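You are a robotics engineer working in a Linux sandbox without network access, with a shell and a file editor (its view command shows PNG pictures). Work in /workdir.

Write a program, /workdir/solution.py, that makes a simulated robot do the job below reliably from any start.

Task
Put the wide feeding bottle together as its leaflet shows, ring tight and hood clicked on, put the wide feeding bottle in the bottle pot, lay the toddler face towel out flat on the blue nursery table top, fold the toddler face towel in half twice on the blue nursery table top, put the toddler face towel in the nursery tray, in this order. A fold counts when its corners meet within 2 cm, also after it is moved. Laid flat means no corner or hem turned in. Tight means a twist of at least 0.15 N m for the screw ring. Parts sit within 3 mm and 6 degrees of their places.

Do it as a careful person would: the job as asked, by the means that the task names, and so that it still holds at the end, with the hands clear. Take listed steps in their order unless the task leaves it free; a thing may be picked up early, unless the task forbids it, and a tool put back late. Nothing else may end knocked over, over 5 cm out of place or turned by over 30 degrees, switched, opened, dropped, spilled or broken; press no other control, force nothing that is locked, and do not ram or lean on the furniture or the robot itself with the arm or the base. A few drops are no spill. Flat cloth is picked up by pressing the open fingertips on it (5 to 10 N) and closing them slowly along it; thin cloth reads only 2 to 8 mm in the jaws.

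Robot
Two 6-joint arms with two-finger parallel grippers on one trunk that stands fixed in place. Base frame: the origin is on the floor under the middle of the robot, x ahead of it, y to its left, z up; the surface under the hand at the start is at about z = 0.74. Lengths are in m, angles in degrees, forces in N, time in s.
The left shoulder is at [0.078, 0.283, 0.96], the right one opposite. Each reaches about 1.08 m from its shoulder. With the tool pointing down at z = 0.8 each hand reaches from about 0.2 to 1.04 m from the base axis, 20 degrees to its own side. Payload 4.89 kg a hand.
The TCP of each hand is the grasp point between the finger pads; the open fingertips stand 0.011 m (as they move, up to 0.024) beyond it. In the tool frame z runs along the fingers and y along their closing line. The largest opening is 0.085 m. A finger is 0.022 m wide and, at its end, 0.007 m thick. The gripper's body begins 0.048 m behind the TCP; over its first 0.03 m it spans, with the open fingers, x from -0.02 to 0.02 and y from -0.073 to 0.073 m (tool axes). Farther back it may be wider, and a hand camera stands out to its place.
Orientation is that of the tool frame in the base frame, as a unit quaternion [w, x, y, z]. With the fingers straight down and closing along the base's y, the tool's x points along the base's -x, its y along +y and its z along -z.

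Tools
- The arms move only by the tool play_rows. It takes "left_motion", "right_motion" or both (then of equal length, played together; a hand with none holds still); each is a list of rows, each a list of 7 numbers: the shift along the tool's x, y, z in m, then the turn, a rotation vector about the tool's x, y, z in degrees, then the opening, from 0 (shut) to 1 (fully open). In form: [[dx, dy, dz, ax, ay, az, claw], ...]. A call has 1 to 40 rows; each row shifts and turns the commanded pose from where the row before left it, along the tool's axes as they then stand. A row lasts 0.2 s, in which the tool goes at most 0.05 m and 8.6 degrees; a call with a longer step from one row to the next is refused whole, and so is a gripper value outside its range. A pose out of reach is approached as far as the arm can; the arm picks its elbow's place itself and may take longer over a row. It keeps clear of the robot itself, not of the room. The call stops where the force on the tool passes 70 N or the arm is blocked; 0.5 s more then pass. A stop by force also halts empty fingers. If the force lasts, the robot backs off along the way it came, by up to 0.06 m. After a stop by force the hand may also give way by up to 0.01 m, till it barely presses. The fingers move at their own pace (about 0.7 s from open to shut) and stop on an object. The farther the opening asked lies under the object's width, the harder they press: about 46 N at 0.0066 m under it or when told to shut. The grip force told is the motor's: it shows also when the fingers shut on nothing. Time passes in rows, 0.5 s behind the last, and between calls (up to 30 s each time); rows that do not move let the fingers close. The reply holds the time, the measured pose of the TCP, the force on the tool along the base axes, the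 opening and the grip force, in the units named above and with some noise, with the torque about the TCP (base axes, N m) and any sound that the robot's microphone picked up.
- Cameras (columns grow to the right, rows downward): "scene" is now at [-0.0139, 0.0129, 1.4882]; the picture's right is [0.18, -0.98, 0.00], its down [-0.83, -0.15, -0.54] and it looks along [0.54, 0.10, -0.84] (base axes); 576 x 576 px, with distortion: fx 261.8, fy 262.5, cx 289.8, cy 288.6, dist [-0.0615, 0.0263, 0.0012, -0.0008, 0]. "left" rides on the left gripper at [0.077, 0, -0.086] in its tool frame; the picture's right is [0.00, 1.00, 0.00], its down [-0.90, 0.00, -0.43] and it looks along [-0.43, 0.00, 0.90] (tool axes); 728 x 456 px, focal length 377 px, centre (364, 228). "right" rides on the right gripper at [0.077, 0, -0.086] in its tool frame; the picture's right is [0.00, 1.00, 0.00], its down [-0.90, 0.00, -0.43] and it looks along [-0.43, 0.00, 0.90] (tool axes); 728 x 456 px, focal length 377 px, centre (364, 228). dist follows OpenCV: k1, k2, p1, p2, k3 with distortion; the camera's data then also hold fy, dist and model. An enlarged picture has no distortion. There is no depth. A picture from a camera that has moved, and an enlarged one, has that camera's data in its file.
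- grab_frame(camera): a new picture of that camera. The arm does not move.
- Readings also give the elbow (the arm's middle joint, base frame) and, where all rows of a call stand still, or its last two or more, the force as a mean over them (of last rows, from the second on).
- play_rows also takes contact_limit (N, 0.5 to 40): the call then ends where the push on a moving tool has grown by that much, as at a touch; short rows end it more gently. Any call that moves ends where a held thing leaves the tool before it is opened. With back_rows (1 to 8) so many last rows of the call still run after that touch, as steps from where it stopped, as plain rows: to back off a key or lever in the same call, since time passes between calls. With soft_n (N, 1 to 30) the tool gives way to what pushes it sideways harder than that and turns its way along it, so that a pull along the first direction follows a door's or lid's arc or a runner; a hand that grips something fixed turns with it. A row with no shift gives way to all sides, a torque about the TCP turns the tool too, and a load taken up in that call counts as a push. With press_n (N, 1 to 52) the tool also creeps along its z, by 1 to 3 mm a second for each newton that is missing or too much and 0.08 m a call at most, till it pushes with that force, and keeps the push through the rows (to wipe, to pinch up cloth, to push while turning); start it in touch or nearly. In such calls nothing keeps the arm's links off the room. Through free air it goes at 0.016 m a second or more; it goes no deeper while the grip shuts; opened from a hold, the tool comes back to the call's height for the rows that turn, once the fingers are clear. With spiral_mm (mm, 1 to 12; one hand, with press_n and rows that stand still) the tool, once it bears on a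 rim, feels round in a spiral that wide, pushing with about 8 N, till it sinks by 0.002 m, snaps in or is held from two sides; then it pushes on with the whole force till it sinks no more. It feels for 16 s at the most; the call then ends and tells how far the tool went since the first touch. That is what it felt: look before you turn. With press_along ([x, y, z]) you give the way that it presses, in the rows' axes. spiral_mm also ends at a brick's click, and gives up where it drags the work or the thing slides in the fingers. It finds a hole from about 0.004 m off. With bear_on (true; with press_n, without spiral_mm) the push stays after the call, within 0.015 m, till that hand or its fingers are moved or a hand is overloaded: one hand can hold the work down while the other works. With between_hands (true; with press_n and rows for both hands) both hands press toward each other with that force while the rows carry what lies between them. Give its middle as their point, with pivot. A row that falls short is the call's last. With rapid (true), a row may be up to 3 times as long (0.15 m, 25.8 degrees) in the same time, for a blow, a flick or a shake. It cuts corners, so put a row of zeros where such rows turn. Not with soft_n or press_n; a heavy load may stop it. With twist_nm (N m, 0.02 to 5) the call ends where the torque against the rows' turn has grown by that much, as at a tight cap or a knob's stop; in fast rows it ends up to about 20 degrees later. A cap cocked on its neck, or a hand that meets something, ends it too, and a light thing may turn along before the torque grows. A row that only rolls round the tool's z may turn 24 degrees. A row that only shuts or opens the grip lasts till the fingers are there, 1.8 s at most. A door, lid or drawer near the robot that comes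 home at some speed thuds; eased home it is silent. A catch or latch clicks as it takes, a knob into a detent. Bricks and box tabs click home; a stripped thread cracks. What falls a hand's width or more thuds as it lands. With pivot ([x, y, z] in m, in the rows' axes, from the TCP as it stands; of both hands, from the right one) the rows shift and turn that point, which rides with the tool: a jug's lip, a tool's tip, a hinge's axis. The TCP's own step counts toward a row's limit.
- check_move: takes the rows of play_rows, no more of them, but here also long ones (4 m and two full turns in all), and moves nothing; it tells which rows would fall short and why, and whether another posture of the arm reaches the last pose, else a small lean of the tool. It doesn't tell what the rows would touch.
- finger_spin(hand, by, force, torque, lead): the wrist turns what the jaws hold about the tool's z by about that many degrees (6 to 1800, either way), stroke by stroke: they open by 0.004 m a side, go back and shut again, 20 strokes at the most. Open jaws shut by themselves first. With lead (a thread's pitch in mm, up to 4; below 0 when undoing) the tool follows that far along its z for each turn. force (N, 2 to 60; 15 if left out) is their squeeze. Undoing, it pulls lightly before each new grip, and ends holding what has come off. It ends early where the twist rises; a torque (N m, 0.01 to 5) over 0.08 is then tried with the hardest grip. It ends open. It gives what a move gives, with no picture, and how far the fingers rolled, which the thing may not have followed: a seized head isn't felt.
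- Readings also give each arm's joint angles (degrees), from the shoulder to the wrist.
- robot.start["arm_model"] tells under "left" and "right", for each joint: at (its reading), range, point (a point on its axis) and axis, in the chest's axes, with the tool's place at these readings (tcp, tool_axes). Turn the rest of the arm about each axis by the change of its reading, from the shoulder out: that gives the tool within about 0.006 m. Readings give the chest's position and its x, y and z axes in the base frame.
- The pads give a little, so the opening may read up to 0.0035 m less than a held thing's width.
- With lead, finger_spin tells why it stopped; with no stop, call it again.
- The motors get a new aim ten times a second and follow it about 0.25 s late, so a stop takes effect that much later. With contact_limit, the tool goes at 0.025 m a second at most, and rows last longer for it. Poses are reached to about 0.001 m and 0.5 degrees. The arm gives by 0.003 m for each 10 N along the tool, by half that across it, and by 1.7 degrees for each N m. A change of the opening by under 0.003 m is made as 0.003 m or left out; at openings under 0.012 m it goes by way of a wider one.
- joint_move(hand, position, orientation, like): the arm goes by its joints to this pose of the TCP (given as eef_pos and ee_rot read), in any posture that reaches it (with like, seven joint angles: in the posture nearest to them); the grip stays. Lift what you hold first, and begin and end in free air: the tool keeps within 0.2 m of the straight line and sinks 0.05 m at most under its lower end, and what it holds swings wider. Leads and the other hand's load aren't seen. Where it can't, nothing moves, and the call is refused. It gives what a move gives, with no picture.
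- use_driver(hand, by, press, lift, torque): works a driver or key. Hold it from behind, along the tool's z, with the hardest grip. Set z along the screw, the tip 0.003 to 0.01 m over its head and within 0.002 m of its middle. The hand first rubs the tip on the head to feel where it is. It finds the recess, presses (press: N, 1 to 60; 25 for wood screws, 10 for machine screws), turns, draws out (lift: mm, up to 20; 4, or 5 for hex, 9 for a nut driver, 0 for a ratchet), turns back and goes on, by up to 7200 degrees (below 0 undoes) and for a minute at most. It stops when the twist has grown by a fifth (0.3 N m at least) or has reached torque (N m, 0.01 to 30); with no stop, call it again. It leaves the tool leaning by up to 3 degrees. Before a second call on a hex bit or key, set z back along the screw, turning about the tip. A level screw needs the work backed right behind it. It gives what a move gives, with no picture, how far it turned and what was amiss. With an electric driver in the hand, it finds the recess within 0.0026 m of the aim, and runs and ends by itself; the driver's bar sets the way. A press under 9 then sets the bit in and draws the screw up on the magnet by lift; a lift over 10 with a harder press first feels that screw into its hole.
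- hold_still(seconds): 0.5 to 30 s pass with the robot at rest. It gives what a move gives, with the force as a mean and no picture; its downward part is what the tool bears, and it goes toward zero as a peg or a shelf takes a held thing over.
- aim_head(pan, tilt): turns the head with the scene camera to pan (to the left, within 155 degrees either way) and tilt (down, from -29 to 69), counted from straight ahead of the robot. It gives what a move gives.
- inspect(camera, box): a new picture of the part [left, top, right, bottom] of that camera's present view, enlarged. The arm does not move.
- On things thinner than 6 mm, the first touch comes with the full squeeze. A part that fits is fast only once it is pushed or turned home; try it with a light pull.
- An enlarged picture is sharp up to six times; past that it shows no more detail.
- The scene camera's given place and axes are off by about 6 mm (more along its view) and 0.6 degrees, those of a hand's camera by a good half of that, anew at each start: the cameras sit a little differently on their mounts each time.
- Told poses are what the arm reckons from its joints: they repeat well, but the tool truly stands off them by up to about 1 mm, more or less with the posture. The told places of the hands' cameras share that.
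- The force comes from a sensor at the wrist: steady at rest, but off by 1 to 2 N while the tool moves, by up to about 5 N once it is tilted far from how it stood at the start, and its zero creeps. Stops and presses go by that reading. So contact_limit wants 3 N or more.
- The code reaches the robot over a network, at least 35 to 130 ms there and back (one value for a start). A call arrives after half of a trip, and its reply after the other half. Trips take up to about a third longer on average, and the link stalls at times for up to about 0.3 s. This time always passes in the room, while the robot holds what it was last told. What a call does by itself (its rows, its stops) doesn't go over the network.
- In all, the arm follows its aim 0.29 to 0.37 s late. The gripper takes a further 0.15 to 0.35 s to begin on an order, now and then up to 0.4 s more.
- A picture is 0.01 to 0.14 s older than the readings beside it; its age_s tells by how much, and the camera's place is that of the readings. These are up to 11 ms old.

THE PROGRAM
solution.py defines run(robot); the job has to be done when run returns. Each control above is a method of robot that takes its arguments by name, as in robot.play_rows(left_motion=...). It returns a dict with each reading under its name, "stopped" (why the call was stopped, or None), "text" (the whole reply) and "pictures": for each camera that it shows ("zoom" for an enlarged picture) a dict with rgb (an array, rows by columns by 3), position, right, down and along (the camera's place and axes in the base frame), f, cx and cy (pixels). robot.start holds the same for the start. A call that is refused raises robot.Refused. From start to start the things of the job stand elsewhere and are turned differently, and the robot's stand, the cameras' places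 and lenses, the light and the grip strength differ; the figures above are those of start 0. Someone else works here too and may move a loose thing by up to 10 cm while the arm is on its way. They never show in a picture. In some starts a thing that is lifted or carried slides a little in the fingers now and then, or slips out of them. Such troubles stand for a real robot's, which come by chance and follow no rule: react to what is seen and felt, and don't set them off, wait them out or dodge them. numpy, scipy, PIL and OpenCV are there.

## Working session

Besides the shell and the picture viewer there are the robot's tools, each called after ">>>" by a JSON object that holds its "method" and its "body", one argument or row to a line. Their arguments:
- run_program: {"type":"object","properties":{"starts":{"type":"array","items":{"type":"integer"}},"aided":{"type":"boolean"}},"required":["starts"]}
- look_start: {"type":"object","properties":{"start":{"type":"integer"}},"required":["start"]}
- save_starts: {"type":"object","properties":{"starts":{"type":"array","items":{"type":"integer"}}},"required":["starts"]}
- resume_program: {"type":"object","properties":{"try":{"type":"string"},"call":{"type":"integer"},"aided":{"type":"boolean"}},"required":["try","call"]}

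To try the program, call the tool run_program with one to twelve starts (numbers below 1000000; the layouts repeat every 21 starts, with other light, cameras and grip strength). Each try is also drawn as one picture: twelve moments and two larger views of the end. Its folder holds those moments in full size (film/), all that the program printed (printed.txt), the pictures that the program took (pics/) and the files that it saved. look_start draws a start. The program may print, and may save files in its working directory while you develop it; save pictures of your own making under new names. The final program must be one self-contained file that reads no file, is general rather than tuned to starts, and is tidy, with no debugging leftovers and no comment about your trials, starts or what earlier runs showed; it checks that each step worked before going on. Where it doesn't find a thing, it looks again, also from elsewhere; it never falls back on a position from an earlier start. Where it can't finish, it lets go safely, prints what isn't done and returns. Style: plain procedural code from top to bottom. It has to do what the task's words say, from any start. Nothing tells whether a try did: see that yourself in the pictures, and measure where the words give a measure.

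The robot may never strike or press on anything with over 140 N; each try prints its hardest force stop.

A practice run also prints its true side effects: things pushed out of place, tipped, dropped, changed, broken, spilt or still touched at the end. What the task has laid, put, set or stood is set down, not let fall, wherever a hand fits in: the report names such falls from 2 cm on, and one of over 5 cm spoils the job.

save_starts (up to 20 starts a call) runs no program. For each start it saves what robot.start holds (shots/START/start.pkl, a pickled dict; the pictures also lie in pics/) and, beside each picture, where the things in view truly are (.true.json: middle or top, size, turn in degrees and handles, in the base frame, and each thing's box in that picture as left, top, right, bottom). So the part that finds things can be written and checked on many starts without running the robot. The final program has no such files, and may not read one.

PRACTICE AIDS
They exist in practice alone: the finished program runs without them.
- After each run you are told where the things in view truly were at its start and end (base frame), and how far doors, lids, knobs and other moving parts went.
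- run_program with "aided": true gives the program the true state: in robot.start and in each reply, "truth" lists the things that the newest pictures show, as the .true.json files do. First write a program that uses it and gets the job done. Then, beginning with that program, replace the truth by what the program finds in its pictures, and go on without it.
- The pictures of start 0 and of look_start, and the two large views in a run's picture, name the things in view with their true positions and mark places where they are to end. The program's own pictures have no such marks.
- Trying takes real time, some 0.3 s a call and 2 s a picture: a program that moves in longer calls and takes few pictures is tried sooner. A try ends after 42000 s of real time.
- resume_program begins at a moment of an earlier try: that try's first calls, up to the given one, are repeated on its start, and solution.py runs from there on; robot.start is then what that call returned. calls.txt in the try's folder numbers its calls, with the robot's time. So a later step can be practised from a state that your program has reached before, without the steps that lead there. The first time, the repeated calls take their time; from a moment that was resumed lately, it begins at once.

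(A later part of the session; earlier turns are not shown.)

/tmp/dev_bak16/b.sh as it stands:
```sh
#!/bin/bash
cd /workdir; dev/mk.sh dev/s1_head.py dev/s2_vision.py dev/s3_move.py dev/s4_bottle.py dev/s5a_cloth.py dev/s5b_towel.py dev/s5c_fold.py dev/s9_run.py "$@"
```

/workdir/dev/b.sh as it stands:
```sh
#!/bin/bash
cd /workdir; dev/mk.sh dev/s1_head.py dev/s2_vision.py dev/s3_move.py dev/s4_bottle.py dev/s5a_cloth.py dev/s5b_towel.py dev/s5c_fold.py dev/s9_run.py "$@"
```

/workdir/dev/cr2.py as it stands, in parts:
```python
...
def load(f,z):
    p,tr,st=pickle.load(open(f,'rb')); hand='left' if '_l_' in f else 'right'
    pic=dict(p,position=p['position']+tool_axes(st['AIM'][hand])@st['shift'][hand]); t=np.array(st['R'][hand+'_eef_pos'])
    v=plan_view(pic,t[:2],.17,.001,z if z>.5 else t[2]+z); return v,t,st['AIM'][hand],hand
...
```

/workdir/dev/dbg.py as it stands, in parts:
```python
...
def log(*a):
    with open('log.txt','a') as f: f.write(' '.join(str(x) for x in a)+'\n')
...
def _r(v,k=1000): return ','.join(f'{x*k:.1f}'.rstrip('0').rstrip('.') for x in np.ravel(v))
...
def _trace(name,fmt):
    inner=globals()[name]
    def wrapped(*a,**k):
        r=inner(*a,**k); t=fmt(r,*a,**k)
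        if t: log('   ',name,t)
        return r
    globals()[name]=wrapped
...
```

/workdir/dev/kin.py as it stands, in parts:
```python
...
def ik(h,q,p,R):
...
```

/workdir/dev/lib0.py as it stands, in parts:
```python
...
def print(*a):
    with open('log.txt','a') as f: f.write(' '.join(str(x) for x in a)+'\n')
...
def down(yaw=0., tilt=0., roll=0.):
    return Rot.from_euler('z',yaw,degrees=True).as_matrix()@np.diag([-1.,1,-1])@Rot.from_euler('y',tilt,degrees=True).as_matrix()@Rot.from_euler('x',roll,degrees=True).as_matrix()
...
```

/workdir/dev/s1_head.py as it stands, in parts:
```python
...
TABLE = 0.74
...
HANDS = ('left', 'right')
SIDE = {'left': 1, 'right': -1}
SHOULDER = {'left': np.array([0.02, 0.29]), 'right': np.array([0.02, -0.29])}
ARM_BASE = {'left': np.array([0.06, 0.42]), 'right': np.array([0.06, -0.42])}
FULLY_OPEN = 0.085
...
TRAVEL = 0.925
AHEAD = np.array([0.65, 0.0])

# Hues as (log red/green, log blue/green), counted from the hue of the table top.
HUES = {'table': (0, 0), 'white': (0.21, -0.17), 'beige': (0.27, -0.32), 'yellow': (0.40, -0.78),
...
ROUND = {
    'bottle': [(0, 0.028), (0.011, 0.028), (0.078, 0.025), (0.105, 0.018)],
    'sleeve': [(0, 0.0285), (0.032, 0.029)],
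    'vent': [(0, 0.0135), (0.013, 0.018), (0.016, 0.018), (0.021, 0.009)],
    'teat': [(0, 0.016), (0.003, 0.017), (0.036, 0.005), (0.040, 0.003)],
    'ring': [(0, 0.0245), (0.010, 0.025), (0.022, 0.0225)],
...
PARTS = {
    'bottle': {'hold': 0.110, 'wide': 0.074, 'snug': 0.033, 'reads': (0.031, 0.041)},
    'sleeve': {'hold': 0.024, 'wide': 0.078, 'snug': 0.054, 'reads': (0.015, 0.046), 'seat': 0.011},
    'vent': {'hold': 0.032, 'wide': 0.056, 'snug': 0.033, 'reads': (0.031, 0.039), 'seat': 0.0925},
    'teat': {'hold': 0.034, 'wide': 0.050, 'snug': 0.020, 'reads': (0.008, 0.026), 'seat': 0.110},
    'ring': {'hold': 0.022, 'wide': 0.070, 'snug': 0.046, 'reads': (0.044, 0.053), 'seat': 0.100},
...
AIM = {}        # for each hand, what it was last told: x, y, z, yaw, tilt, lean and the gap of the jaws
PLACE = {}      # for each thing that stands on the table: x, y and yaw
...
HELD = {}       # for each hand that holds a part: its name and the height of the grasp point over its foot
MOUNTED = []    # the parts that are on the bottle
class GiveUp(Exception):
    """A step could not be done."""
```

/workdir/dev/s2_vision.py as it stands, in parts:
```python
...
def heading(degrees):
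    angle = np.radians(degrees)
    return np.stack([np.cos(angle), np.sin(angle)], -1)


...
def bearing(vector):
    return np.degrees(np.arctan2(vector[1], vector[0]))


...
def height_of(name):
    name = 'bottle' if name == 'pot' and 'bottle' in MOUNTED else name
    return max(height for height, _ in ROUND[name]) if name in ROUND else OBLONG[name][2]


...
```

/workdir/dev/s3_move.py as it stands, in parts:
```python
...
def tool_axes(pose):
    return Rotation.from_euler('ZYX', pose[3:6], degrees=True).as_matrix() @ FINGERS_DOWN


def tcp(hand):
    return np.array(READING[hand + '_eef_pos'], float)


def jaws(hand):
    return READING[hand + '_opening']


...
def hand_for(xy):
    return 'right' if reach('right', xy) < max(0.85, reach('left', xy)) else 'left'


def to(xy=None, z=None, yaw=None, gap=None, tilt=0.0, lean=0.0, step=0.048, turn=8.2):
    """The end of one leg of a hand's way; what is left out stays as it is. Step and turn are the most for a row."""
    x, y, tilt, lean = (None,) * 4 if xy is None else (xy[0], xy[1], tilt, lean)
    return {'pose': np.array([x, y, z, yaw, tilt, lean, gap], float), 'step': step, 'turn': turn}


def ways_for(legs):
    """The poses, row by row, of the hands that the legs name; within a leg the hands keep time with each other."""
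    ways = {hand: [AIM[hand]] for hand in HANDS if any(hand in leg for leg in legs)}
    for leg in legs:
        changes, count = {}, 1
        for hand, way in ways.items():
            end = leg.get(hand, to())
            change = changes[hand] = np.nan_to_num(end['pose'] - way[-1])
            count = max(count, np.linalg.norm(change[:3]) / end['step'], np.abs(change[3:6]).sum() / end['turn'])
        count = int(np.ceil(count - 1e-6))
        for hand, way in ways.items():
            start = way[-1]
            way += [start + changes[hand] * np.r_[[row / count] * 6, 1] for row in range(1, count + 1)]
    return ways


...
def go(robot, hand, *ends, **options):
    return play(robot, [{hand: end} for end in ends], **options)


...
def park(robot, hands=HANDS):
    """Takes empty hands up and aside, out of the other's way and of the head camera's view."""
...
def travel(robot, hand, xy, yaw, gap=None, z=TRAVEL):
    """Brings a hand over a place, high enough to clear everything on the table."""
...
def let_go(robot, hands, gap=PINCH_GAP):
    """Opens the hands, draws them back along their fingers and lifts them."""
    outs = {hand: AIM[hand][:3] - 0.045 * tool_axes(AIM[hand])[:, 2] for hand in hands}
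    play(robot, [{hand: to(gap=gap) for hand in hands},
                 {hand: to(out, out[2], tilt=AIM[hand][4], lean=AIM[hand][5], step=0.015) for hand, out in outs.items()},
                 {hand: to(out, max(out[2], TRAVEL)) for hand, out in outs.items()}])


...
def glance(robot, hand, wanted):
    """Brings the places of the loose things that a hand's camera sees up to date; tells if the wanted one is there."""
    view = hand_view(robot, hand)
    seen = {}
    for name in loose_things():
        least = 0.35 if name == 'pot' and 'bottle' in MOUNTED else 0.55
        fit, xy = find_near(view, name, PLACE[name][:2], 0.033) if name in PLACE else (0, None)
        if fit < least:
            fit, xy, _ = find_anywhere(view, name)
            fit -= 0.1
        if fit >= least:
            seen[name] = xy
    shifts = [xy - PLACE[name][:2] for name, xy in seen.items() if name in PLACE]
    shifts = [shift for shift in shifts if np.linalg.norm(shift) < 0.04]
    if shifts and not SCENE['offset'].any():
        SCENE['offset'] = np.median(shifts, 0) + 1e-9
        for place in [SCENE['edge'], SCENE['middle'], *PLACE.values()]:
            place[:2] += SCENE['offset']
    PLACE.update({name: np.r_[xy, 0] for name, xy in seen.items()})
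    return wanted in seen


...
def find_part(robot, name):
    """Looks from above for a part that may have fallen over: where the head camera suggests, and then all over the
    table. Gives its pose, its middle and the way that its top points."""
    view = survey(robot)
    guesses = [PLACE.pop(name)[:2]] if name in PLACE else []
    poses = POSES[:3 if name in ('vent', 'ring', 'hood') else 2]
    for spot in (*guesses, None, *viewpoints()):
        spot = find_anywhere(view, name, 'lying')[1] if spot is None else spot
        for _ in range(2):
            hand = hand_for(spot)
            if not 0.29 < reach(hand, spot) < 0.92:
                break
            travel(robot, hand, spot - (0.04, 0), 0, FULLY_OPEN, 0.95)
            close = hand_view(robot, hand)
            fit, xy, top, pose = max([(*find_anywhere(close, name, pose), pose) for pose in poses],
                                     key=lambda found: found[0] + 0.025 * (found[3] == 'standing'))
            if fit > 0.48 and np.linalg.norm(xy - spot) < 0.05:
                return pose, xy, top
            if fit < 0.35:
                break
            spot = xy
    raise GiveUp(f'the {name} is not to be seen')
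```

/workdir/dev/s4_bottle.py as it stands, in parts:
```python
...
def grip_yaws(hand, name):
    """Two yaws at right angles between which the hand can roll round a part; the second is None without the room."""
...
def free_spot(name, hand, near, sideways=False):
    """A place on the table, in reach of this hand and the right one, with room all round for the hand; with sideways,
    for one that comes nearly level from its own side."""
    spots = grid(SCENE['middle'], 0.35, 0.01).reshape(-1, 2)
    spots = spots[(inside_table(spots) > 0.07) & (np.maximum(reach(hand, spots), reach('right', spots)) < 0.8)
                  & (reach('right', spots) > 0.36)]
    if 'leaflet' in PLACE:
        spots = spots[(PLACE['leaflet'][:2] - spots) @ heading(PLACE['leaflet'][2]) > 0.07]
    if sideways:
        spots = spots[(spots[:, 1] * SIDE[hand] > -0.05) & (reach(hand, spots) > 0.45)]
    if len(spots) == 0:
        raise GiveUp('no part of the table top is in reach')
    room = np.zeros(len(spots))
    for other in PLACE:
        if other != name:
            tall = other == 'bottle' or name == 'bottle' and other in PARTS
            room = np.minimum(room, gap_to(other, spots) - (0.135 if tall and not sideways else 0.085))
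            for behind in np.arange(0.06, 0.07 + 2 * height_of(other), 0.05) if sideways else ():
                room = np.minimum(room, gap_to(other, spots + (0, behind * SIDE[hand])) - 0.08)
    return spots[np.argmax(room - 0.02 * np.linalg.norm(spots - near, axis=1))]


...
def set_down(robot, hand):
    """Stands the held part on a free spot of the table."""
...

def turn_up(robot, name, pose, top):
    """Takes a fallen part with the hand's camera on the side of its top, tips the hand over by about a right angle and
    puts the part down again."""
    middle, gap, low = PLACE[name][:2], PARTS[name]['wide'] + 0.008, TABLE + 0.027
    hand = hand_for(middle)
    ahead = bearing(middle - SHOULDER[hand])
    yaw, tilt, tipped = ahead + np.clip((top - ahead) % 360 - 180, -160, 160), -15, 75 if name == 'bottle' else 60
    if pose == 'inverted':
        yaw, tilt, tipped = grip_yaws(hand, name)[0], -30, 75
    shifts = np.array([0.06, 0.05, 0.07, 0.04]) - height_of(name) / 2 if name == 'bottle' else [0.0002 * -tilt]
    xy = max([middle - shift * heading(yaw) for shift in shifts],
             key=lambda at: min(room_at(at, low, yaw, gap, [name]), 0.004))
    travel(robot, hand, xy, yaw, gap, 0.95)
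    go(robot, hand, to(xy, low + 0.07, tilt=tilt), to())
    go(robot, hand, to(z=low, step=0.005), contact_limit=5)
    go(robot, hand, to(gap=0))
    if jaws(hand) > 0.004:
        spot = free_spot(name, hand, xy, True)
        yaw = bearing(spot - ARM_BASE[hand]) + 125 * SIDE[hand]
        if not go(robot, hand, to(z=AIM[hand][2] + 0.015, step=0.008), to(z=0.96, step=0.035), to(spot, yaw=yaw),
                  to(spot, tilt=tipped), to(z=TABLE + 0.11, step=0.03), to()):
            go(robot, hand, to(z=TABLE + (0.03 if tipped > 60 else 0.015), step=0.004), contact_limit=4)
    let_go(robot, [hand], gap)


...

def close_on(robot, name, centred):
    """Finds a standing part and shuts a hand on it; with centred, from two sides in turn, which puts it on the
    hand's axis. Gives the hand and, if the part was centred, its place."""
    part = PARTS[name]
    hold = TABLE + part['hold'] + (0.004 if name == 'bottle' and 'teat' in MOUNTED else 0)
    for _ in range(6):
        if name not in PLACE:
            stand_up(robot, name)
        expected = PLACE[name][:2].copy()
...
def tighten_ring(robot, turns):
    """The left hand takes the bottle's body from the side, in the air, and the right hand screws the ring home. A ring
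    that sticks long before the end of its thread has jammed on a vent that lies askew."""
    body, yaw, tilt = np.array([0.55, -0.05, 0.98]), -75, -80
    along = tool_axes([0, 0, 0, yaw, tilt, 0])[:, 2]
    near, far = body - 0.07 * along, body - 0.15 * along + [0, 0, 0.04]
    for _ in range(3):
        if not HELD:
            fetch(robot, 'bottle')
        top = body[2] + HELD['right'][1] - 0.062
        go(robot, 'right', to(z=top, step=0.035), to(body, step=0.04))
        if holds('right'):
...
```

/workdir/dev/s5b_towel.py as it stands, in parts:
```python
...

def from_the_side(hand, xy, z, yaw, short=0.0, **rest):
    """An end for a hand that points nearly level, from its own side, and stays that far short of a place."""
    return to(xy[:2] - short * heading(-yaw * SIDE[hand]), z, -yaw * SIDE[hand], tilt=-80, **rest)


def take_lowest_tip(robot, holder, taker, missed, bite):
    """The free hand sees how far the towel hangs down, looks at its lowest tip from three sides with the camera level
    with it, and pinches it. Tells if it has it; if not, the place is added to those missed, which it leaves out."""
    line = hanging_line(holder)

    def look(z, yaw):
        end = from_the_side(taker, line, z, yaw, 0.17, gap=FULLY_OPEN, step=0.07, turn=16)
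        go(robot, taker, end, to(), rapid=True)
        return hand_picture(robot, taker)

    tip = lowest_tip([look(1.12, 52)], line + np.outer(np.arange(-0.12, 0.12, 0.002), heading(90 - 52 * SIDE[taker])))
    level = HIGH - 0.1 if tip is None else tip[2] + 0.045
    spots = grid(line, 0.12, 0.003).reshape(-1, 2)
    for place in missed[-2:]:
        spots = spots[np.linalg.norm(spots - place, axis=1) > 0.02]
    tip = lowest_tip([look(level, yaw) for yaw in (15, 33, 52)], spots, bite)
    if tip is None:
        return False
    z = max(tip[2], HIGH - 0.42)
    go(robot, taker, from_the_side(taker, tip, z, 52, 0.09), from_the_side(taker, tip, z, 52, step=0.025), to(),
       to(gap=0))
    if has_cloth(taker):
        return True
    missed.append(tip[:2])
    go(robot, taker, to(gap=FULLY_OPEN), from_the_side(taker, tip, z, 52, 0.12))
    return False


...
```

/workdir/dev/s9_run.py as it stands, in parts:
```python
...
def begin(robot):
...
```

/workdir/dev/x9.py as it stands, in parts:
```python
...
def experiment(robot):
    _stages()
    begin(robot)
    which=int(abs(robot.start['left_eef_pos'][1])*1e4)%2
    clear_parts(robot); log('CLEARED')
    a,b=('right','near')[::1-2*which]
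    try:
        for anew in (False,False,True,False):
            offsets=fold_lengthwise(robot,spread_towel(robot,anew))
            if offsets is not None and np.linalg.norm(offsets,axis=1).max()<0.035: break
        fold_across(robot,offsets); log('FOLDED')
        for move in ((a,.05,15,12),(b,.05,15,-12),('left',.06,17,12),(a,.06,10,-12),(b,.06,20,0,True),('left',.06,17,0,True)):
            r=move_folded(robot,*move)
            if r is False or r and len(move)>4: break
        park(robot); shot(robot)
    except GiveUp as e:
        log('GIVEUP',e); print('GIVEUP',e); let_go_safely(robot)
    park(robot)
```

```bash
cd /workdir && python3 - <<'EOF'
def sub(path, old, new):
    s=open(path).read()
    assert s.count(old)==1, (path, old, s.count(old))
    open(path,'w').write(s.replace(old,new))
p='dev/s4_bottle.py'
s=open(p).read()
i=s.index('def turn_up('); j=s.index('def close_on(')
s=s[:i]+'''def take_fallen(robot, hand, name, xy, yaw, tilt, hold):
    """Shuts a hand on a fallen part, that high over the table, and lifts it. Tells if it has it."""
    gap = PARTS[name]['wide'] + 0.008
    travel(robot, hand, xy, yaw, gap, 0.95)
    go(robot, hand, to(xy, TABLE + hold + 0.07, tilt=tilt), to())
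    go(robot, hand, to(z=TABLE + hold, step=0.005), contact_limit=5)
    if tcp(hand)[2] < TABLE + max(hold, 2 * ROUND[name][0][1]) + 0.007:
        go(robot, hand, to(gap=0))
        if jaws(hand) > 0.004 and not go(robot, hand, to(z=AIM[hand][2] + 0.015, step=0.008), to(z=0.96, step=0.035)):
            return True
    let_go(robot, [hand], gap)
    return False


def turn_up(robot, name, top):
    """Takes a part that lies on its side with the hand's camera toward its top, tips the hand over and puts the part
    down on its foot. The bottle is taken by its top, since it would drop out of its sleeve."""
    hand, tall = hand_for(PLACE[name][:2]), name == 'bottle'
    ahead = bearing(PLACE[name][:2] - SHOULDER[hand])
    hold = PARTS[name]['hold'] - 0.012 if tall else height_of(name) / 2
    xy = PLACE[name][:2] + (hold - height_of(name) / 2 + 0.003) * heading(top)
    if take_fallen(robot, hand, name, xy, ahead + np.clip((top - ahead) % 360 - 180, -160, 160), -15, 0.027):
        spot = free_spot(name, hand, xy, True)
        yaw = bearing(spot - ARM_BASE[hand]) + 125 * SIDE[hand]
        if not go(robot, hand, to(spot, 0.98, yaw), to(spot, tilt=75 if tall else 60),
                  to(z=TABLE + hold + 0.05, step=0.03), to()):
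            go(robot, hand, to(z=TABLE + max(hold - 0.02, 0.015), step=0.004), contact_limit=4)
        let_go(robot, [hand], FULLY_OPEN)


def turn_over(robot, name):
    """Takes a part that stands on its head and hands it to the other hand, which comes at its top and sets it down."""
    giver = hand_for(PLACE[name][:2])
    taker, side, hold = HANDS[giver == 'left'], SIDE[giver], max(0.027, height_of(name) - 0.01)
    if take_fallen(robot, giver, name, PLACE[name][:2], grip_yaws(giver, name)[0], 0, hold):
        go(robot, giver, to(MEETING, MEETING[2], 0), to(MEETING, lean=-100 * side), to())
        along = tool_axes(AIM[giver])[:, 2]
        top = MEETING + along * (hold - height_of(name) + PARTS[name]['hold'])
        near, far, away = top + 0.08 * along, top + 0.2 * along + (0, 0, 0.06), MEETING - 0.08 * along
        go(robot, taker, from_the_side(-side, far, far[2], 90, gap=FULLY_OPEN), from_the_side(-side, near, near[2], 90))
        go(robot, taker, from_the_side(-side, top, top[2], 90, step=0.005), contact_limit=5)
        go(robot, taker, to(gap=0))
        go(robot, giver, to(gap=FULLY_OPEN), to(away, away[2], lean=-100 * side, step=0.02),
           to(away + (0, 0.1 * side, 0), 1.06))
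        HELD[taker] = (name, PARTS[name]['hold'])
        set_down(robot, taker)


def stand_up(robot, name):
    """Finds a part and, if it has fallen over, stands it on its foot again."""
    for askew in (0, 0, 15, -15, 0, 25, -25, 0):
        pose, xy, top = find_part(robot, name)
        PLACE[name] = np.r_[xy, 0]
        if pose == 'standing':
            return
        if pose == 'lying':
            turn_up(robot, name, top + askew)
        else:
            turn_over(robot, name)
        PLACE.pop(name, None)
    raise GiveUp(f'the {name} could not be stood up')


'''.replace('from_the_side(-side,','from_the_side(taker,')+s[j:]
open(p,'w').write(s)
sub(p,'''            for behind in np.arange(0.06, 0.07 + 2 * height_of(other), 0.05) if sideways else ():''','''            for behind in (0.06, 0.11, 0.16)[:2 + (other == 'bottle')] if sideways else ():''')
sub(p,"body, yaw, tilt = np.array([0.55, -0.05, 0.98]), -75, -80","body, yaw, tilt = MEETING, -75, -80")
sub('dev/s1_head.py',"AHEAD = np.array([0.65, 0.0])\n","AHEAD = np.array([0.65, 0.0])\nMEETING = np.array([0.55, -0.05, 0.98])    # where both hands work on one part\n")
s=open('dev/s5b_towel.py').read()
i=s.index('def from_the_side('); j=s.index('def take_lowest_tip')
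f=s[i:j]; open('dev/s5b_towel.py','w').write(s[:i]+s[j:])
sub('dev/s3_move.py','def ways_for(legs):',f+'def ways_for(legs):')
sub('dev/s3_move.py','''            if fit > 0.48 and np.linalg.norm(xy - spot) < 0.05:
''','''            if fit > (0.42 if np.linalg.norm(xy - spot) < 0.05 else 0.7):
''')
sub('dev/s3_move.py',"        least = 0.35 if name == 'pot' and 'bottle' in MOUNTED else 0.55\n","        least = {'pot': 0.55 - 0.2 * ('bottle' in MOUNTED), 'bottle': 0.55 - 0.12 * ('ring' in MOUNTED)}.get(name, 0.55)\n")
EOF
cat > dev/x11.py <<'EOF'
def experiment(robot):
    begin(robot)
    old=jaws
    globals()['jaws']=lambda h:0.04
    for name,top in [('bottle',t) for t in (0,120,240)]+[('ring',100)]:
        log('TURN',name,top); turn_up(robot,name,top); park(robot)
    for h in HANDS:
        globals()['hand_for']=lambda xy:h
        for name in('ring',):
            log('OVER',h,name); keep=dict(PLACE); turn_over(robot,name); park(robot); PLACE.update(keep)
EOF
dev/b.sh dev/dbg.py dev/x11.py && time python3 dev/mock.py 0 3 8 13 2>&1 | tail -40; grep -A30 "OVER left" /tmp/mock/0/log.txt | cut -c1-150
```

```text
0: call 43 left out of reach 0.021 (array([ 0.55, -0.05,  0.98]), array([ 11.,  59.,   0.,  85., 273.,  15., 132.]))
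0: call 47 left out of reach 0.195 (array([ 0.55, -0.05,  0.98]), array([ 11.,  59.,   0.,  85., 273.,  15., 132.]))
0: call 62 right out of reach 0.073 (array([ 0.55 , -0.152,  0.988]), array([-12.,  43.,   0.,  96., 273., -18., 137.]))
0 done 68 calls 190 s []
3: call 43 left out of reach 0.021 (array([ 0.55, -0.05,  0.98]), array([ 11.,  59.,   0.,  85., 273.,  15., 132.]))
3: call 47 left out of reach 0.195 (array([ 0.55, -0.05,  0.98]), array([ 11.,  59.,   0.,  85., 273.,  15., 132.]))
3: call 62 right out of reach 0.073 (array([ 0.55 , -0.152,  0.988]), array([-12.,  43.,   0.,  96., 273., -18., 137.]))
3 done 68 calls 192 s []
8: call 43 left out of reach 0.021 (array([ 0.55, -0.05,  0.98]), array([ 11.,  59.,   0.,  85., 273.,  15., 132.]))
8: call 47 left out of reach 0.195 (array([ 0.55, -0.05,  0.98]), array([ 11.,  59.,   0.,  85., 273.,  15., 132.]))
8: call 62 right out of reach 0.073 (array([ 0.55 , -0.152,  0.988]), array([-12.,  43.,   0.,  96., 273., -18., 137.]))
8 done 68 calls 190 s []
13: call 42 left out of reach 0.021 (array([ 0.55, -0.05,  0.98]), array([ 11.,  59.,   0.,  85., 273.,  15., 132.]))
13: call 46 left out of reach 0.195 (array([ 0.55, -0.05,  0.98]), array([ 11.,  59.,   0.,  85., 273.,  15., 132.]))
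13: call 61 right out of reach 0.073 (array([ 0.55 , -0.152,  0.988]), array([-12.,  43.,   0.,  96., 273., -18., 137.]))
13 done 67 calls 185 s []
OVER left ring
#41 112s travel:429<take_fallen<turn_over L(518.5,110,950) o78.0 F(0,0,0)  
#42 114s take_fallen:677<turn_over<experiment L(518.5,110,837) o78.0 F(0,0,0)  
#43 117s take_fallen:678<turn_over<experiment L(518.5,110,767) o78.0 F(0,0,0) T(0,0,0) {'contact_limit': 5} 
#44 118s take_fallen:680<turn_over<experiment L(518.5,110,767) o4.0 F(0,0,0)  
#45 121s take_fallen:681<turn_over<experiment L(518.5,110,960) o4.0 F(0,0,0)  
#46 125s turn_over:708<experiment L(550,-50,980) o4.0 F(0,0,0)  
#47 130s turn_over:712<experiment R(550,-155.4,998.5) o85.0 F(0,0,0)  
#48 134s turn_over:713<experiment R(550,-76.6,984.7) o85.0 F(0,0,0) T(0,0,0) {'contact_limit': 5} 
#49 135s turn_over:714<experiment R(550,-76.6,984.7) o0.0 F(0,0,0)  
#50 140s turn_over:715<experiment L(550,128.8,1060) o85.0 F(0,0,0)  
#51 141s park:420<carry<set_down L(450,520,1060) o85.0 F(0,0,0)  
#52 146s carry:654<set_down<turn_over R(461,80,902) o0.0 F(0,0,0)  
#53 147s lose:638<carry<set_down R(461,80,902) o60.0 F(0,0,0)  
#54 148s park:418<experiment R(461,80,925) o60.0 F(0,0,0)  
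#55 150s park:420<experiment R(450,-520,1060) o60.0 F(0,0,0)  
OVER right ring
#56 153s travel:429<take_fallen<turn_over R(518.5,110,950) o78.0 F(0,0,0)  
#57 154s take_fallen:677<turn_over<experiment R(518.5,110,837) o78.0 F(0,0,0)  
#58 158s take_fallen:678<turn_over<experiment R(518.5,110,767) o78.0 F(0,0,0) T(0,0,0) {'contact_limit': 5} 
#59 159s take_fallen:680<turn_over<experiment R(518.5,110,767) o4.0 F(0,0,0)  
#60 161s take_fallen:681<turn_over<experiment R(518.5,110,960) o4.0 F(0,0,0)  
#61 165s turn_over:708<experiment R(550,-50,980) o4.0 F(0,0,0)  
#62 171s turn_over:712<experiment L(550,55.4,998.6) o85.0 F(0,0,0)  
#63 175s turn_over:713<experiment L(550,-23.4,984.7) o85.0 F(0,0,0) T(0,0,0) {'contact_limit': 5} 
#64 176s turn_over:714<experiment L(550,-23.4,984.7) o0.0 F(0,0,0)  
#65 180s turn_over:715<experiment R(550,-228.8,1060) o85.0 F(0,0,0)  
#66 182s park:420<carry<set_down R(450,-520,1060) o85.0 F(0,0,0)  
#67 187s carry:654<set_down<turn_over L(461,80,902) o0.0 F(0,0,0)  
#68 188s lose:638<carry<set_down L(461,80,902) o60.0 F(0,0,0)  
#69 188s park:418<experiment L(461,80,925) o60.0 F(0,0,0)  
real	0m11.684s
user	0m10.853s
sys	0m0.393s
```

```bash
cd /workdir && cat dev/kin.py | head -50; cat > /tmp/ks.py <<'EOF'
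import sys,numpy as np,pickle
sys.path.insert(0,'/workdir/dev'); import kin
from scipy.spatial.transform import Rotation as R
FD=np.diag([-1.,1,-1])
def ax(p): return R.from_euler('ZYX',p[3:6],degrees=True).as_matrix()@FD
st=pickle.load(open('/workdir/shots/0/start.pkl','rb'))
def path(h,poses):
    q=np.array(st[h+'_joint angles']); s=1 if h=='left' else -1
    cur=np.r_[st[h+'_eef_pos'],0,0,0]; worst=0; jump=0
    for p in [np.array([.45,.52*s,1.06,0,0,0])]+[np.array(p,float) for p in poses]:
        n=int(max(np.linalg.norm(p[:3]-cur[:3])/.04,np.abs(p[3:]-cur[3:]).sum()/8,1))
        for k in range(1,n+1):
            c=cur+(p-cur)*k/n; q0=q; q,e=kin.ik(h,q,c[:3],ax(c)); worst=max(worst,e); jump=max(jump,np.abs(q-q0).max())
        cur=p
    return worst,jump,q
for M in ([.55,0,.98],[.65,0,.98],[.55,0,1.1],[.48,0,1.0]):
  for az in (60,75,90,105,120):   # direction of the right hand's fingers
    out=[]
    for h,d in(('right',az),('left',az-180)):
        s=1 if h=='left' else -1
        for name,yaw,t,l in(('leanA',d+90*s,0,-90*s),('leanB',d-90*s,0,90*s),('tilt-',d,-80,0),('tilt+',d+180*s,80,0)):
            w,j,q=path(h,[[*M,yaw,0,0],[*M,yaw,t,l]])
            out.append(f"{h[0]}{name} {'ok' if w<.002 else '--'}{j:3.0f} q6={q[5]:4.0f}")
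    print(M,az,' | '.join(out))
EOF
python3 /tmp/ks.py
```

```text
import numpy as np,pickle
from scipy.spatial.transform import Rotation as Rot
M=pickle.load(open('/workdir/shots/0/start.pkl','rb'))['arm_model']
def fk(h,q):
    m=M[h]; R=np.eye(3); t=np.array([0,0,0.96]); pts=[];ax=[]
    for i in range(7):
        p=np.array(m['point'][i]);a=np.array(m['axis'][i])
        pts.append(R@p+t);ax.append(R@a)
        if i==2: continue
        r=Rot.from_rotvec(a/np.linalg.norm(a)*np.radians(q[i]-m['at'][i])).as_matrix()
        t=t+R@(p-r@p);R=R@r
    return R@np.array(m['tcp'])+t,R@np.array(m['tool_axes']).T,np.array(pts),np.array(ax)
def ik(h,q,p,R):
    q=np.array(q,float)
    for it in range(60):
        a,A,pts,ax=fk(h,q)
        e=np.r_[p-a,0.3*Rot.from_matrix(R@A.T).as_rotvec()]
        if np.linalg.norm(e)<1e-4: break
        J=np.vstack([np.cross(ax,a-pts).T,0.3*ax.T])
        d=J.T@np.linalg.solve(J@J.T+1e-4*np.eye(6),e)
        q+=np.degrees(d*min(1,0.2/np.abs(d).max()))
        q=np.clip(q,*np.array(M[h]['range']).T)
    return q,np.linalg.norm(e)
def down(yaw=0., tilt=0., roll=0.):
    return Rot.from_euler('z',yaw,degrees=True).as_matrix()@np.diag([-1.,1,-1])@Rot.from_euler('y',tilt,degrees=True).as_matrix()@Rot.from_euler('x',roll,degrees=True).as_matrix()
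def walk(h,p,R,q=None,n=20):
    q=M[h]['at'] if q is None else q
    a,A,_,_=fk(h,q); rv=Rot.from_matrix(A.T@R).as_rotvec()
    for s in np.linspace(0,1,n+1)[1:]:
        q,e=ik(h,q,a+(np.array(p)-a)*s,A@Rot.from_rotvec(rv*s).as_matrix())
    return q,e
if __name__=='__main__':
    np.set_printoptions(precision=3,suppress=True,linewidth=200)
    for P in ([0.5,0,1.0],[0.55,-0.05,1.0],[0.45,0.0,1.0]):
      for yaw in (-45,-60,-75,-90):
        for tilt in (-90,-75):
            q,e=walk('left',P,down(yaw,tilt)); a,A,pts,ax=fk('left',q)
            print(P,yaw,tilt,'err %.4f'%e,np.round(q),'elbow',pts[3],'w1',pts[4],'w2',pts[5])
    for h,s in(('right',1),):
      for z in (0.76,0.95,1.1,1.2):
        out=[]
        for y in (-0.1,0,0.1,0.2,0.3,0.4):
            xs=[x for x in np.arange(0.3,1.0,0.02) if walk(h,[x,y*s,z],down(),n=3)[1]<1e-3]
            out.append((y,round(float(max(xs)),2) if xs else None))
        print(h,z,out)
[0.55, 0, 0.98] 60 rleanA ok 16 q6=  41 | rleanB ok 16 q6=  41 | rtilt- ok 16 q6=  43 | rtilt+ ok 16 q6=  43 | lleanA ok 21 q6=  23 | lleanB -- 20 q6=  23 | ltilt- ok 16 q6=  25 | ltilt+ ok 16 q6=  25
[0.55, 0, 0.98] 75 rleanA ok 22 q6=  22 | rleanB ok 22 q6=  22 | rtilt- ok 20 q6=  24 | rtilt+ ok 20 q6=  24 | lleanA ok 45 q6=  10 | lleanB -- 44 q6=   9 | ltilt- ok 18 q6=  14 | ltilt+ ok 18 q6=  14
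[0.55, 0, 0.98] 90 rleanA ok 58 q6=   5 | rleanB ok 58 q6=   5 | rtilt- ok 16 q6=  11 | rtilt+ ok 16 q6=  11 | lleanA ok 57 q6=   5 | lleanB ok 57 q6=   5 | ltilt- ok 16 q6=  11 | ltilt+ ok 16 q6=  11
[0.55, 0, 0.98] 105 rleanA ok 45 q6=  10 | rleanB -- 44 q6=   9 | rtilt- ok 18 q6=  14 | rtilt+ ok 18 q6=  14 | lleanA ok 22 q6=  22 | lleanB ok 22 q6=  22 | ltilt- ok 20 q6=  24 | ltilt+ ok 20 q6=  24
[0.55, 0, 0.98] 120 rleanA ok 21 q6=  23 | rleanB -- 20 q6=  23 | rtilt- ok 16 q6=  25 | rtilt+ ok 16 q6=  25 | lleanA ok 16 q6=  41 | lleanB ok 16 q6=  41 | ltilt- ok 16 q6=  43 | ltilt+ ok 16 q6=  43
[0.65, 0, 0.98] 60 rleanA ok 15 q6=  39 | rleanB ok 15 q6=  39 | rtilt- ok 15 q6=  40 | rtilt+ ok 15 q6=  40 | lleanA ok 21 q6=  24 | lleanB -- 21 q6=  24 | ltilt- ok 17 q6=  26 | ltilt+ ok 17 q6=  26
[0.65, 0, 0.98] 75 rleanA ok 22 q6=  21 | rleanB ok 22 q6=  21 | rtilt- ok 19 q6=  23 | rtilt+ ok 19 q6=  23 | lleanA ok 44 q6=  10 | lleanB -- 43 q6=  10 | ltilt- ok 19 q6=  14 | ltilt+ ok 19 q6=  14
[0.65, 0, 0.98] 90 rleanA ok 61 q6=   4 | rleanB ok 61 q6=   4 | rtilt- ok 14 q6=  11 | rtilt+ ok 14 q6=  11 | lleanA ok 61 q6=   4 | lleanB ok 61 q6=   4 | ltilt- ok 14 q6=  11 | ltilt+ ok 14 q6=  11
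[0.65, 0, 0.98] 105 rleanA ok 44 q6=  10 | rleanB -- 43 q6=  10 | rtilt- ok 19 q6=  14 | rtilt+ ok 19 q6=  14 | lleanA ok 22 q6=  21 | lleanB ok 22 q6=  21 | ltilt- ok 19 q6=  23 | ltilt+ ok 19 q6=  23
[0.65, 0, 0.98] 120 rleanA ok 21 q6=  24 | rleanB -- 21 q6=  24 | rtilt- ok 17 q6=  26 | rtilt+ ok 17 q6=  26 | lleanA ok 15 q6=  39 | lleanB ok 15 q6=  39 | ltilt- ok 15 q6=  40 | ltilt+ ok 15 q6=  40
[0.55, 0, 1.1] 60 rleanA ok 17 q6=  41 | rleanB ok 17 q6=  41 | rtilt- ok 17 q6=  43 | rtilt+ ok 17 q6=  43 | lleanA ok 20 q6=  23 | lleanB -- 20 q6=  23 | ltilt- ok 16 q6=  25 | ltilt+ ok 16 q6=  25
[0.55, 0, 1.1] 75 rleanA ok 24 q6=  22 | rleanB ok 24 q6=  22 | rtilt- ok 21 q6=  24 | rtilt+ ok 21 q6=  24 | lleanA ok 44 q6=  10 | lleanB -- 43 q6=   9 | ltilt- ok 18 q6=  14 | ltilt+ ok 18 q6=  14
[0.55, 0, 1.1] 90 rleanA ok 62 q6=   5 | rleanB ok 62 q6=   5 | rtilt- ok 17 q6=  11 | rtilt+ ok 17 q6=  11 | lleanA ok 62 q6=   5 | lleanB ok 62 q6=   5 | ltilt- ok 17 q6=  11 | ltilt+ ok 17 q6=  11
[0.55, 0, 1.1] 105 rleanA ok 44 q6=  10 | rleanB -- 43 q6=   9 | rtilt- ok 18 q6=  14 | rtilt+ ok 18 q6=  14 | lleanA ok 24 q6=  22 | lleanB ok 24 q6=  22 | ltilt- ok 21 q6=  24 | ltilt+ ok 21 q6=  24
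[0.55, 0, 1.1] 120 rleanA ok 20 q6=  23 | rleanB -- 20 q6=  23 | rtilt- ok 16 q6=  25 | rtilt+ ok 16 q6=  25 | lleanA ok 17 q6=  41 | lleanB ok 17 q6=  41 | ltilt- ok 17 q6=  43 | ltilt+ ok 17 q6=  43
[0.48, 0, 1.0] 60 rleanA ok 17 q6=  44 | rleanB ok 17 q6=  44 | rtilt- ok 17 q6=  45 | rtilt+ ok 17 q6=  45 | lleanA ok 20 q6=  22 | lleanB -- 20 q6=  22 | ltilt- ok 16 q6=  24 | ltilt+ ok 16 q6=  24
[0.48, 0, 1.0] 75 rleanA ok 22 q6=  23 | rleanB ok 22 q6=  23 | rtilt- ok 21 q6=  26 | rtilt+ ok 21 q6=  26 | lleanA ok 47 q6=   9 | lleanB -- 45 q6=   9 | ltilt- ok 18 q6=  13 | ltilt+ ok 18 q6=  13
[0.48, 0, 1.0] 90 rleanA ok 55 q6=   6 | rleanB ok 55 q6=   6 | rtilt- ok 19 q6=  12 | rtilt+ ok 19 q6=  12 | lleanA ok 55 q6=   6 | lleanB ok 55 q6=   6 | ltilt- ok 19 q6=  12 | ltilt+ ok 19 q6=  12
[0.48, 0, 1.0] 105 rleanA ok 47 q6=   9 | rleanB -- 45 q6=   9 | rtilt- ok 18 q6=  13 | rtilt+ ok 18 q6=  13 | lleanA ok 22 q6=  23 | lleanB ok 22 q6=  23 | ltilt- ok 21 q6=  26 | ltilt+ ok 21 q6=  26
[0.48, 0, 1.0] 120 rleanA ok 20 q6=  22 | rleanB -- 20 q6=  22 | rtilt- ok 16 q6=  24 | rtilt+ ok 16 q6=  24 | lleanA ok 17 q6=  44 | lleanB ok 17 q6=  44 | ltilt- ok 17 q6=  45 | ltilt+ ok 17 q6=  45
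```

```bash
cd /workdir && python3 - <<'EOF'
def sub(path, old, new):
    s=open(path).read()
    assert s.count(old)==1, (path, old, s.count(old))
    open(path,'w').write(s.replace(old,new))
p='dev/s4_bottle.py'
sub(p,"to(MEETING, MEETING[2], 0), to(MEETING, lean=-100 * side)","to(MEETING, MEETING[2], 30 * side), to(MEETING, lean=-100 * side)")
sub(p,"top + 0.2 * along + (0, 0, 0.06)","top + 0.15 * along + (0, 0, 0.06)")
sub(p,'''        go(robot, taker, from_the_side(taker, far, far[2], 90, gap=FULLY_OPEN), from_the_side(taker, near, near[2], 90))
        go(robot, taker, from_the_side(taker, top, top[2], 90, step=0.005), contact_limit=5)
''','''        go(robot, taker, to(gap=FULLY_OPEN), *[from_the_side(taker, at, at[2], 120) for at in (far, near)], to())
        go(robot, taker, from_the_side(taker, top, top[2], 120, step=0.005), contact_limit=5)
''')
sub(p,'''           to(away + (0, 0.1 * side, 0), 1.06))''','''           to(away + (0, 0.12 * side, 0), 1.06))''')
EOF
dev/b.sh dev/dbg.py dev/x11.py && time python3 dev/mock.py 0 8 2>&1 | tail -40
cat > dev/x10.py <<'EOF'
CAP=900
VAR=KEYS
_trace('find_part',lambda r,ro,n: f'{n} {r[0]} ({_r(r[1].round(3))}) top {r[2]}')
_trace('find_anywhere',lambda r,v,n,*a: f'{n} {a} {r[0]:.2f} ({_r(r[1].round(3))}) {r[2]}' if a else '')
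def topple(robot,name,high=0.05):
    h=close_on(robot,name,False)[0]; HELD.clear()
    spot=free_spot(name,h,AIM[h][:2],True); yaw=bearing(spot-ARM_BASE[h])+125*SIDE[h]
    go(robot,h,to(z=0.98),to(spot,yaw=yaw),to(spot+(0,0.03*SIDE[h]),tilt=75,turn=20),to(z=TABLE+high,step=0.05),to(),rapid=True)
    let_go(robot,[h],0.085); log('TOPPLED',name)
def experiment(robot):
    begin(robot)
    name=min(VAR,key=lambda v:np.linalg.norm(np.array(v[0])-robot.start['left_eef_pos']))[1]; log('VARIANT',name)
    try:
        if name=='bottle': topple(robot,name)
        else: turn_over(robot,name); PLACE.pop(name,None); log('INVERTED')
        stand_up(robot,name); log('STOOD',name)
    except GiveUp as e: log('GIVEUP',e)
EOF
python3 - <<'EOF'
import pickle
V={0:'vent',12:'ring',9:'bottle',6:'hood'}
keys=[(list(map(float,pickle.load(open(f'/workdir/shots/{k}/start.pkl','rb'))['left_eef_pos'])),v) for k,v in V.items()]
s=open('/workdir/dev/x10.py').read().replace('KEYS',repr(keys)); open('/workdir/dev/x10.py','w').write(s)
EOF
dev/b.sh dev/dbg.py dev/x10.py && python3 dev/mock.py 12 2>&1 | tail -5
```

```text
0: call 47 left out of reach 0.033 (array([0.52 , 0.001, 0.97 ]), array([ 12.,  53.,   0., 118., 273.,  43., 101.]))
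0: call 58 right out of reach 0.015 (array([ 0.55, -0.05,  0.98]), array([  4.,  51.,   0., 117., 273.,  36., 104.]))
0: call 62 right out of reach 0.108 (array([ 0.55, -0.05,  0.98]), array([  4.,  51.,   0., 117., 273.,  36., 104.]))
0 done 68 calls 194 s []
8: call 47 left out of reach 0.033 (array([0.52 , 0.001, 0.97 ]), array([ 12.,  53.,   0., 118., 273.,  43., 101.]))
8: call 58 right out of reach 0.015 (array([ 0.55, -0.05,  0.98]), array([  4.,  51.,   0., 117., 273.,  36., 104.]))
8: call 62 right out of reach 0.108 (array([ 0.55, -0.05,  0.98]), array([  4.,  51.,   0., 117., 273.,  36., 104.]))
8 done 68 calls 195 s []
12: call 6 right out of reach 0.015 (array([ 0.55, -0.05,  0.98]), array([  4.,  51.,   0., 117., 273.,  36., 104.]))
12: call 10 right out of reach 0.108 (array([ 0.55, -0.05,  0.98]), array([  4.,  51.,   0., 117., 273.,  36., 104.]))
12 done 17 calls 46 s []
real	0m4.895s
user	0m4.893s
sys	0m0.190s
```

```bash
cd /workdir && sed -i 's/lean=-100 \* side/lean=-86 * side/g' dev/s4_bottle.py && dev/b.sh dev/dbg.py dev/x11.py && time python3 dev/mock.py 0 8 2>&1 | tail -40; dev/b.sh dev/dbg.py dev/x10.py && python3 dev/mock.py 12 2>&1 | tail -5; cut -c1-140 /tmp/mock/12/log.txt | tail -32
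```

```text
0 done 68 calls 192 s []
8 done 68 calls 193 s []
12 done 17 calls 45 s []
#1 2s park:420<survey<begin L(450,520,1060) o85.0 F(0,0,0) R(450,-520,1060) o85.0 F(0,0,0)  
#2 PIC 002_s_begin_experiment bottle(637,82,760,0) sleeve(377,135,760,0) vent(541,54,760,0) teat(489,176,760,0) ring(597,-63,760,0) hood(438
#3 PIC 003_s_survey_begin
    survey leaflet(758,52) tray(630,-306) basket(526,354) bottle(636,82) sleeve(376,135) vent(541,54) teat(490,176) ring(597,-63) hood(439,3
VARIANT ring
#4 4s travel:429<take_fallen<turn_over R(597.2,-62.7,950) o78.0 F(0,0,0)  
#5 5s take_fallen:677<turn_over<experiment R(597.2,-62.7,837) o78.0 F(0,0,0)  
#6 9s take_fallen:678<turn_over<experiment R(597.2,-62.7,767) o78.0 F(0,0,0) T(0,0,0) {'contact_limit': 5} 
#7 10s take_fallen:680<turn_over<experiment R(597.2,-62.7,767) o49.0 F(0,0,0)  
#8 12s take_fallen:681<turn_over<experiment R(597.2,-62.7,960) o49.0 F(0,0,0)  
#9 16s turn_over:708<experiment R(550,-50,980) o49.0 F(0,0,0)  
#10 22s turn_over:712<experiment L(603.4,42.4,972.5) o85.0 F(0,0,0)  
#11 26s turn_over:713<experiment L(563.5,-26.7,978.1) o85.0 F(0,0,0) T(0,0,0) {'contact_limit': 5} 
#12 27s turn_over:714<experiment L(563.5,-26.7,978.1) o0.0 F(0,0,0)  
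#13 31s turn_over:715<experiment R(510.1,-239.1,1060) o85.0 F(0,0,0)  
#14 33s park:420<carry<set_down R(450,-520,1060) o85.0 F(0,0,0)  
#15 38s carry:654<set_down<turn_over L(548,-56,902) o0.0 F(0,0,0)  
#16 39s lose:638<carry<set_down L(548,-56,902) o60.0 F(0,0,0)  
INVERTED
#17 40s park:418<survey<find_part L(548,-56,925) o60.0 F(0,0,0)  
#18 42s park:420<survey<find_part L(450,520,1060) o60.0 F(0,0,0)  
#19 PIC 019_s_find_part_stand_up ring(550,-50,760,0)
#20 PIC 020_s_survey_find_part
    survey leaflet(758,52) tray(630,-306) basket(526,354) bottle(636,82) sleeve(376,135) vent(541,54) teat(490,176) hood(439,39) pot(407,-26
#21 45s travel:429<find_part<stand_up R(509.7,-50.2,950) o85.0 F(0,0,0)  
#22 PIC 022_r_find_part_stand_up
    find_anywhere ring ('standing',) 0.96 (550,-50) 0
    find_anywhere ring ('lying',) 0.60 (546,-50) 6.0
    find_anywhere ring ('inverted',) 0.92 (548,-50) 0
    find_part ring standing (550,-50) top 0
STOOD ring
END wall 4
real	0m5.030s
user	0m4.864s
sys	0m0.213s
```

```bash
cd /workdir && sed -i "s/        else: turn_over(robot,name);/        else: PLACE[name]=np.r_[find_part(robot,name)[1],0]; turn_over(robot,name);/" dev/x10.py && dev/b.sh dev/dbg.py dev/x10.py && python3 dev/mock.py 12 2>&1 | tail -5
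```

```text
12 done 18 calls 46 s []
```

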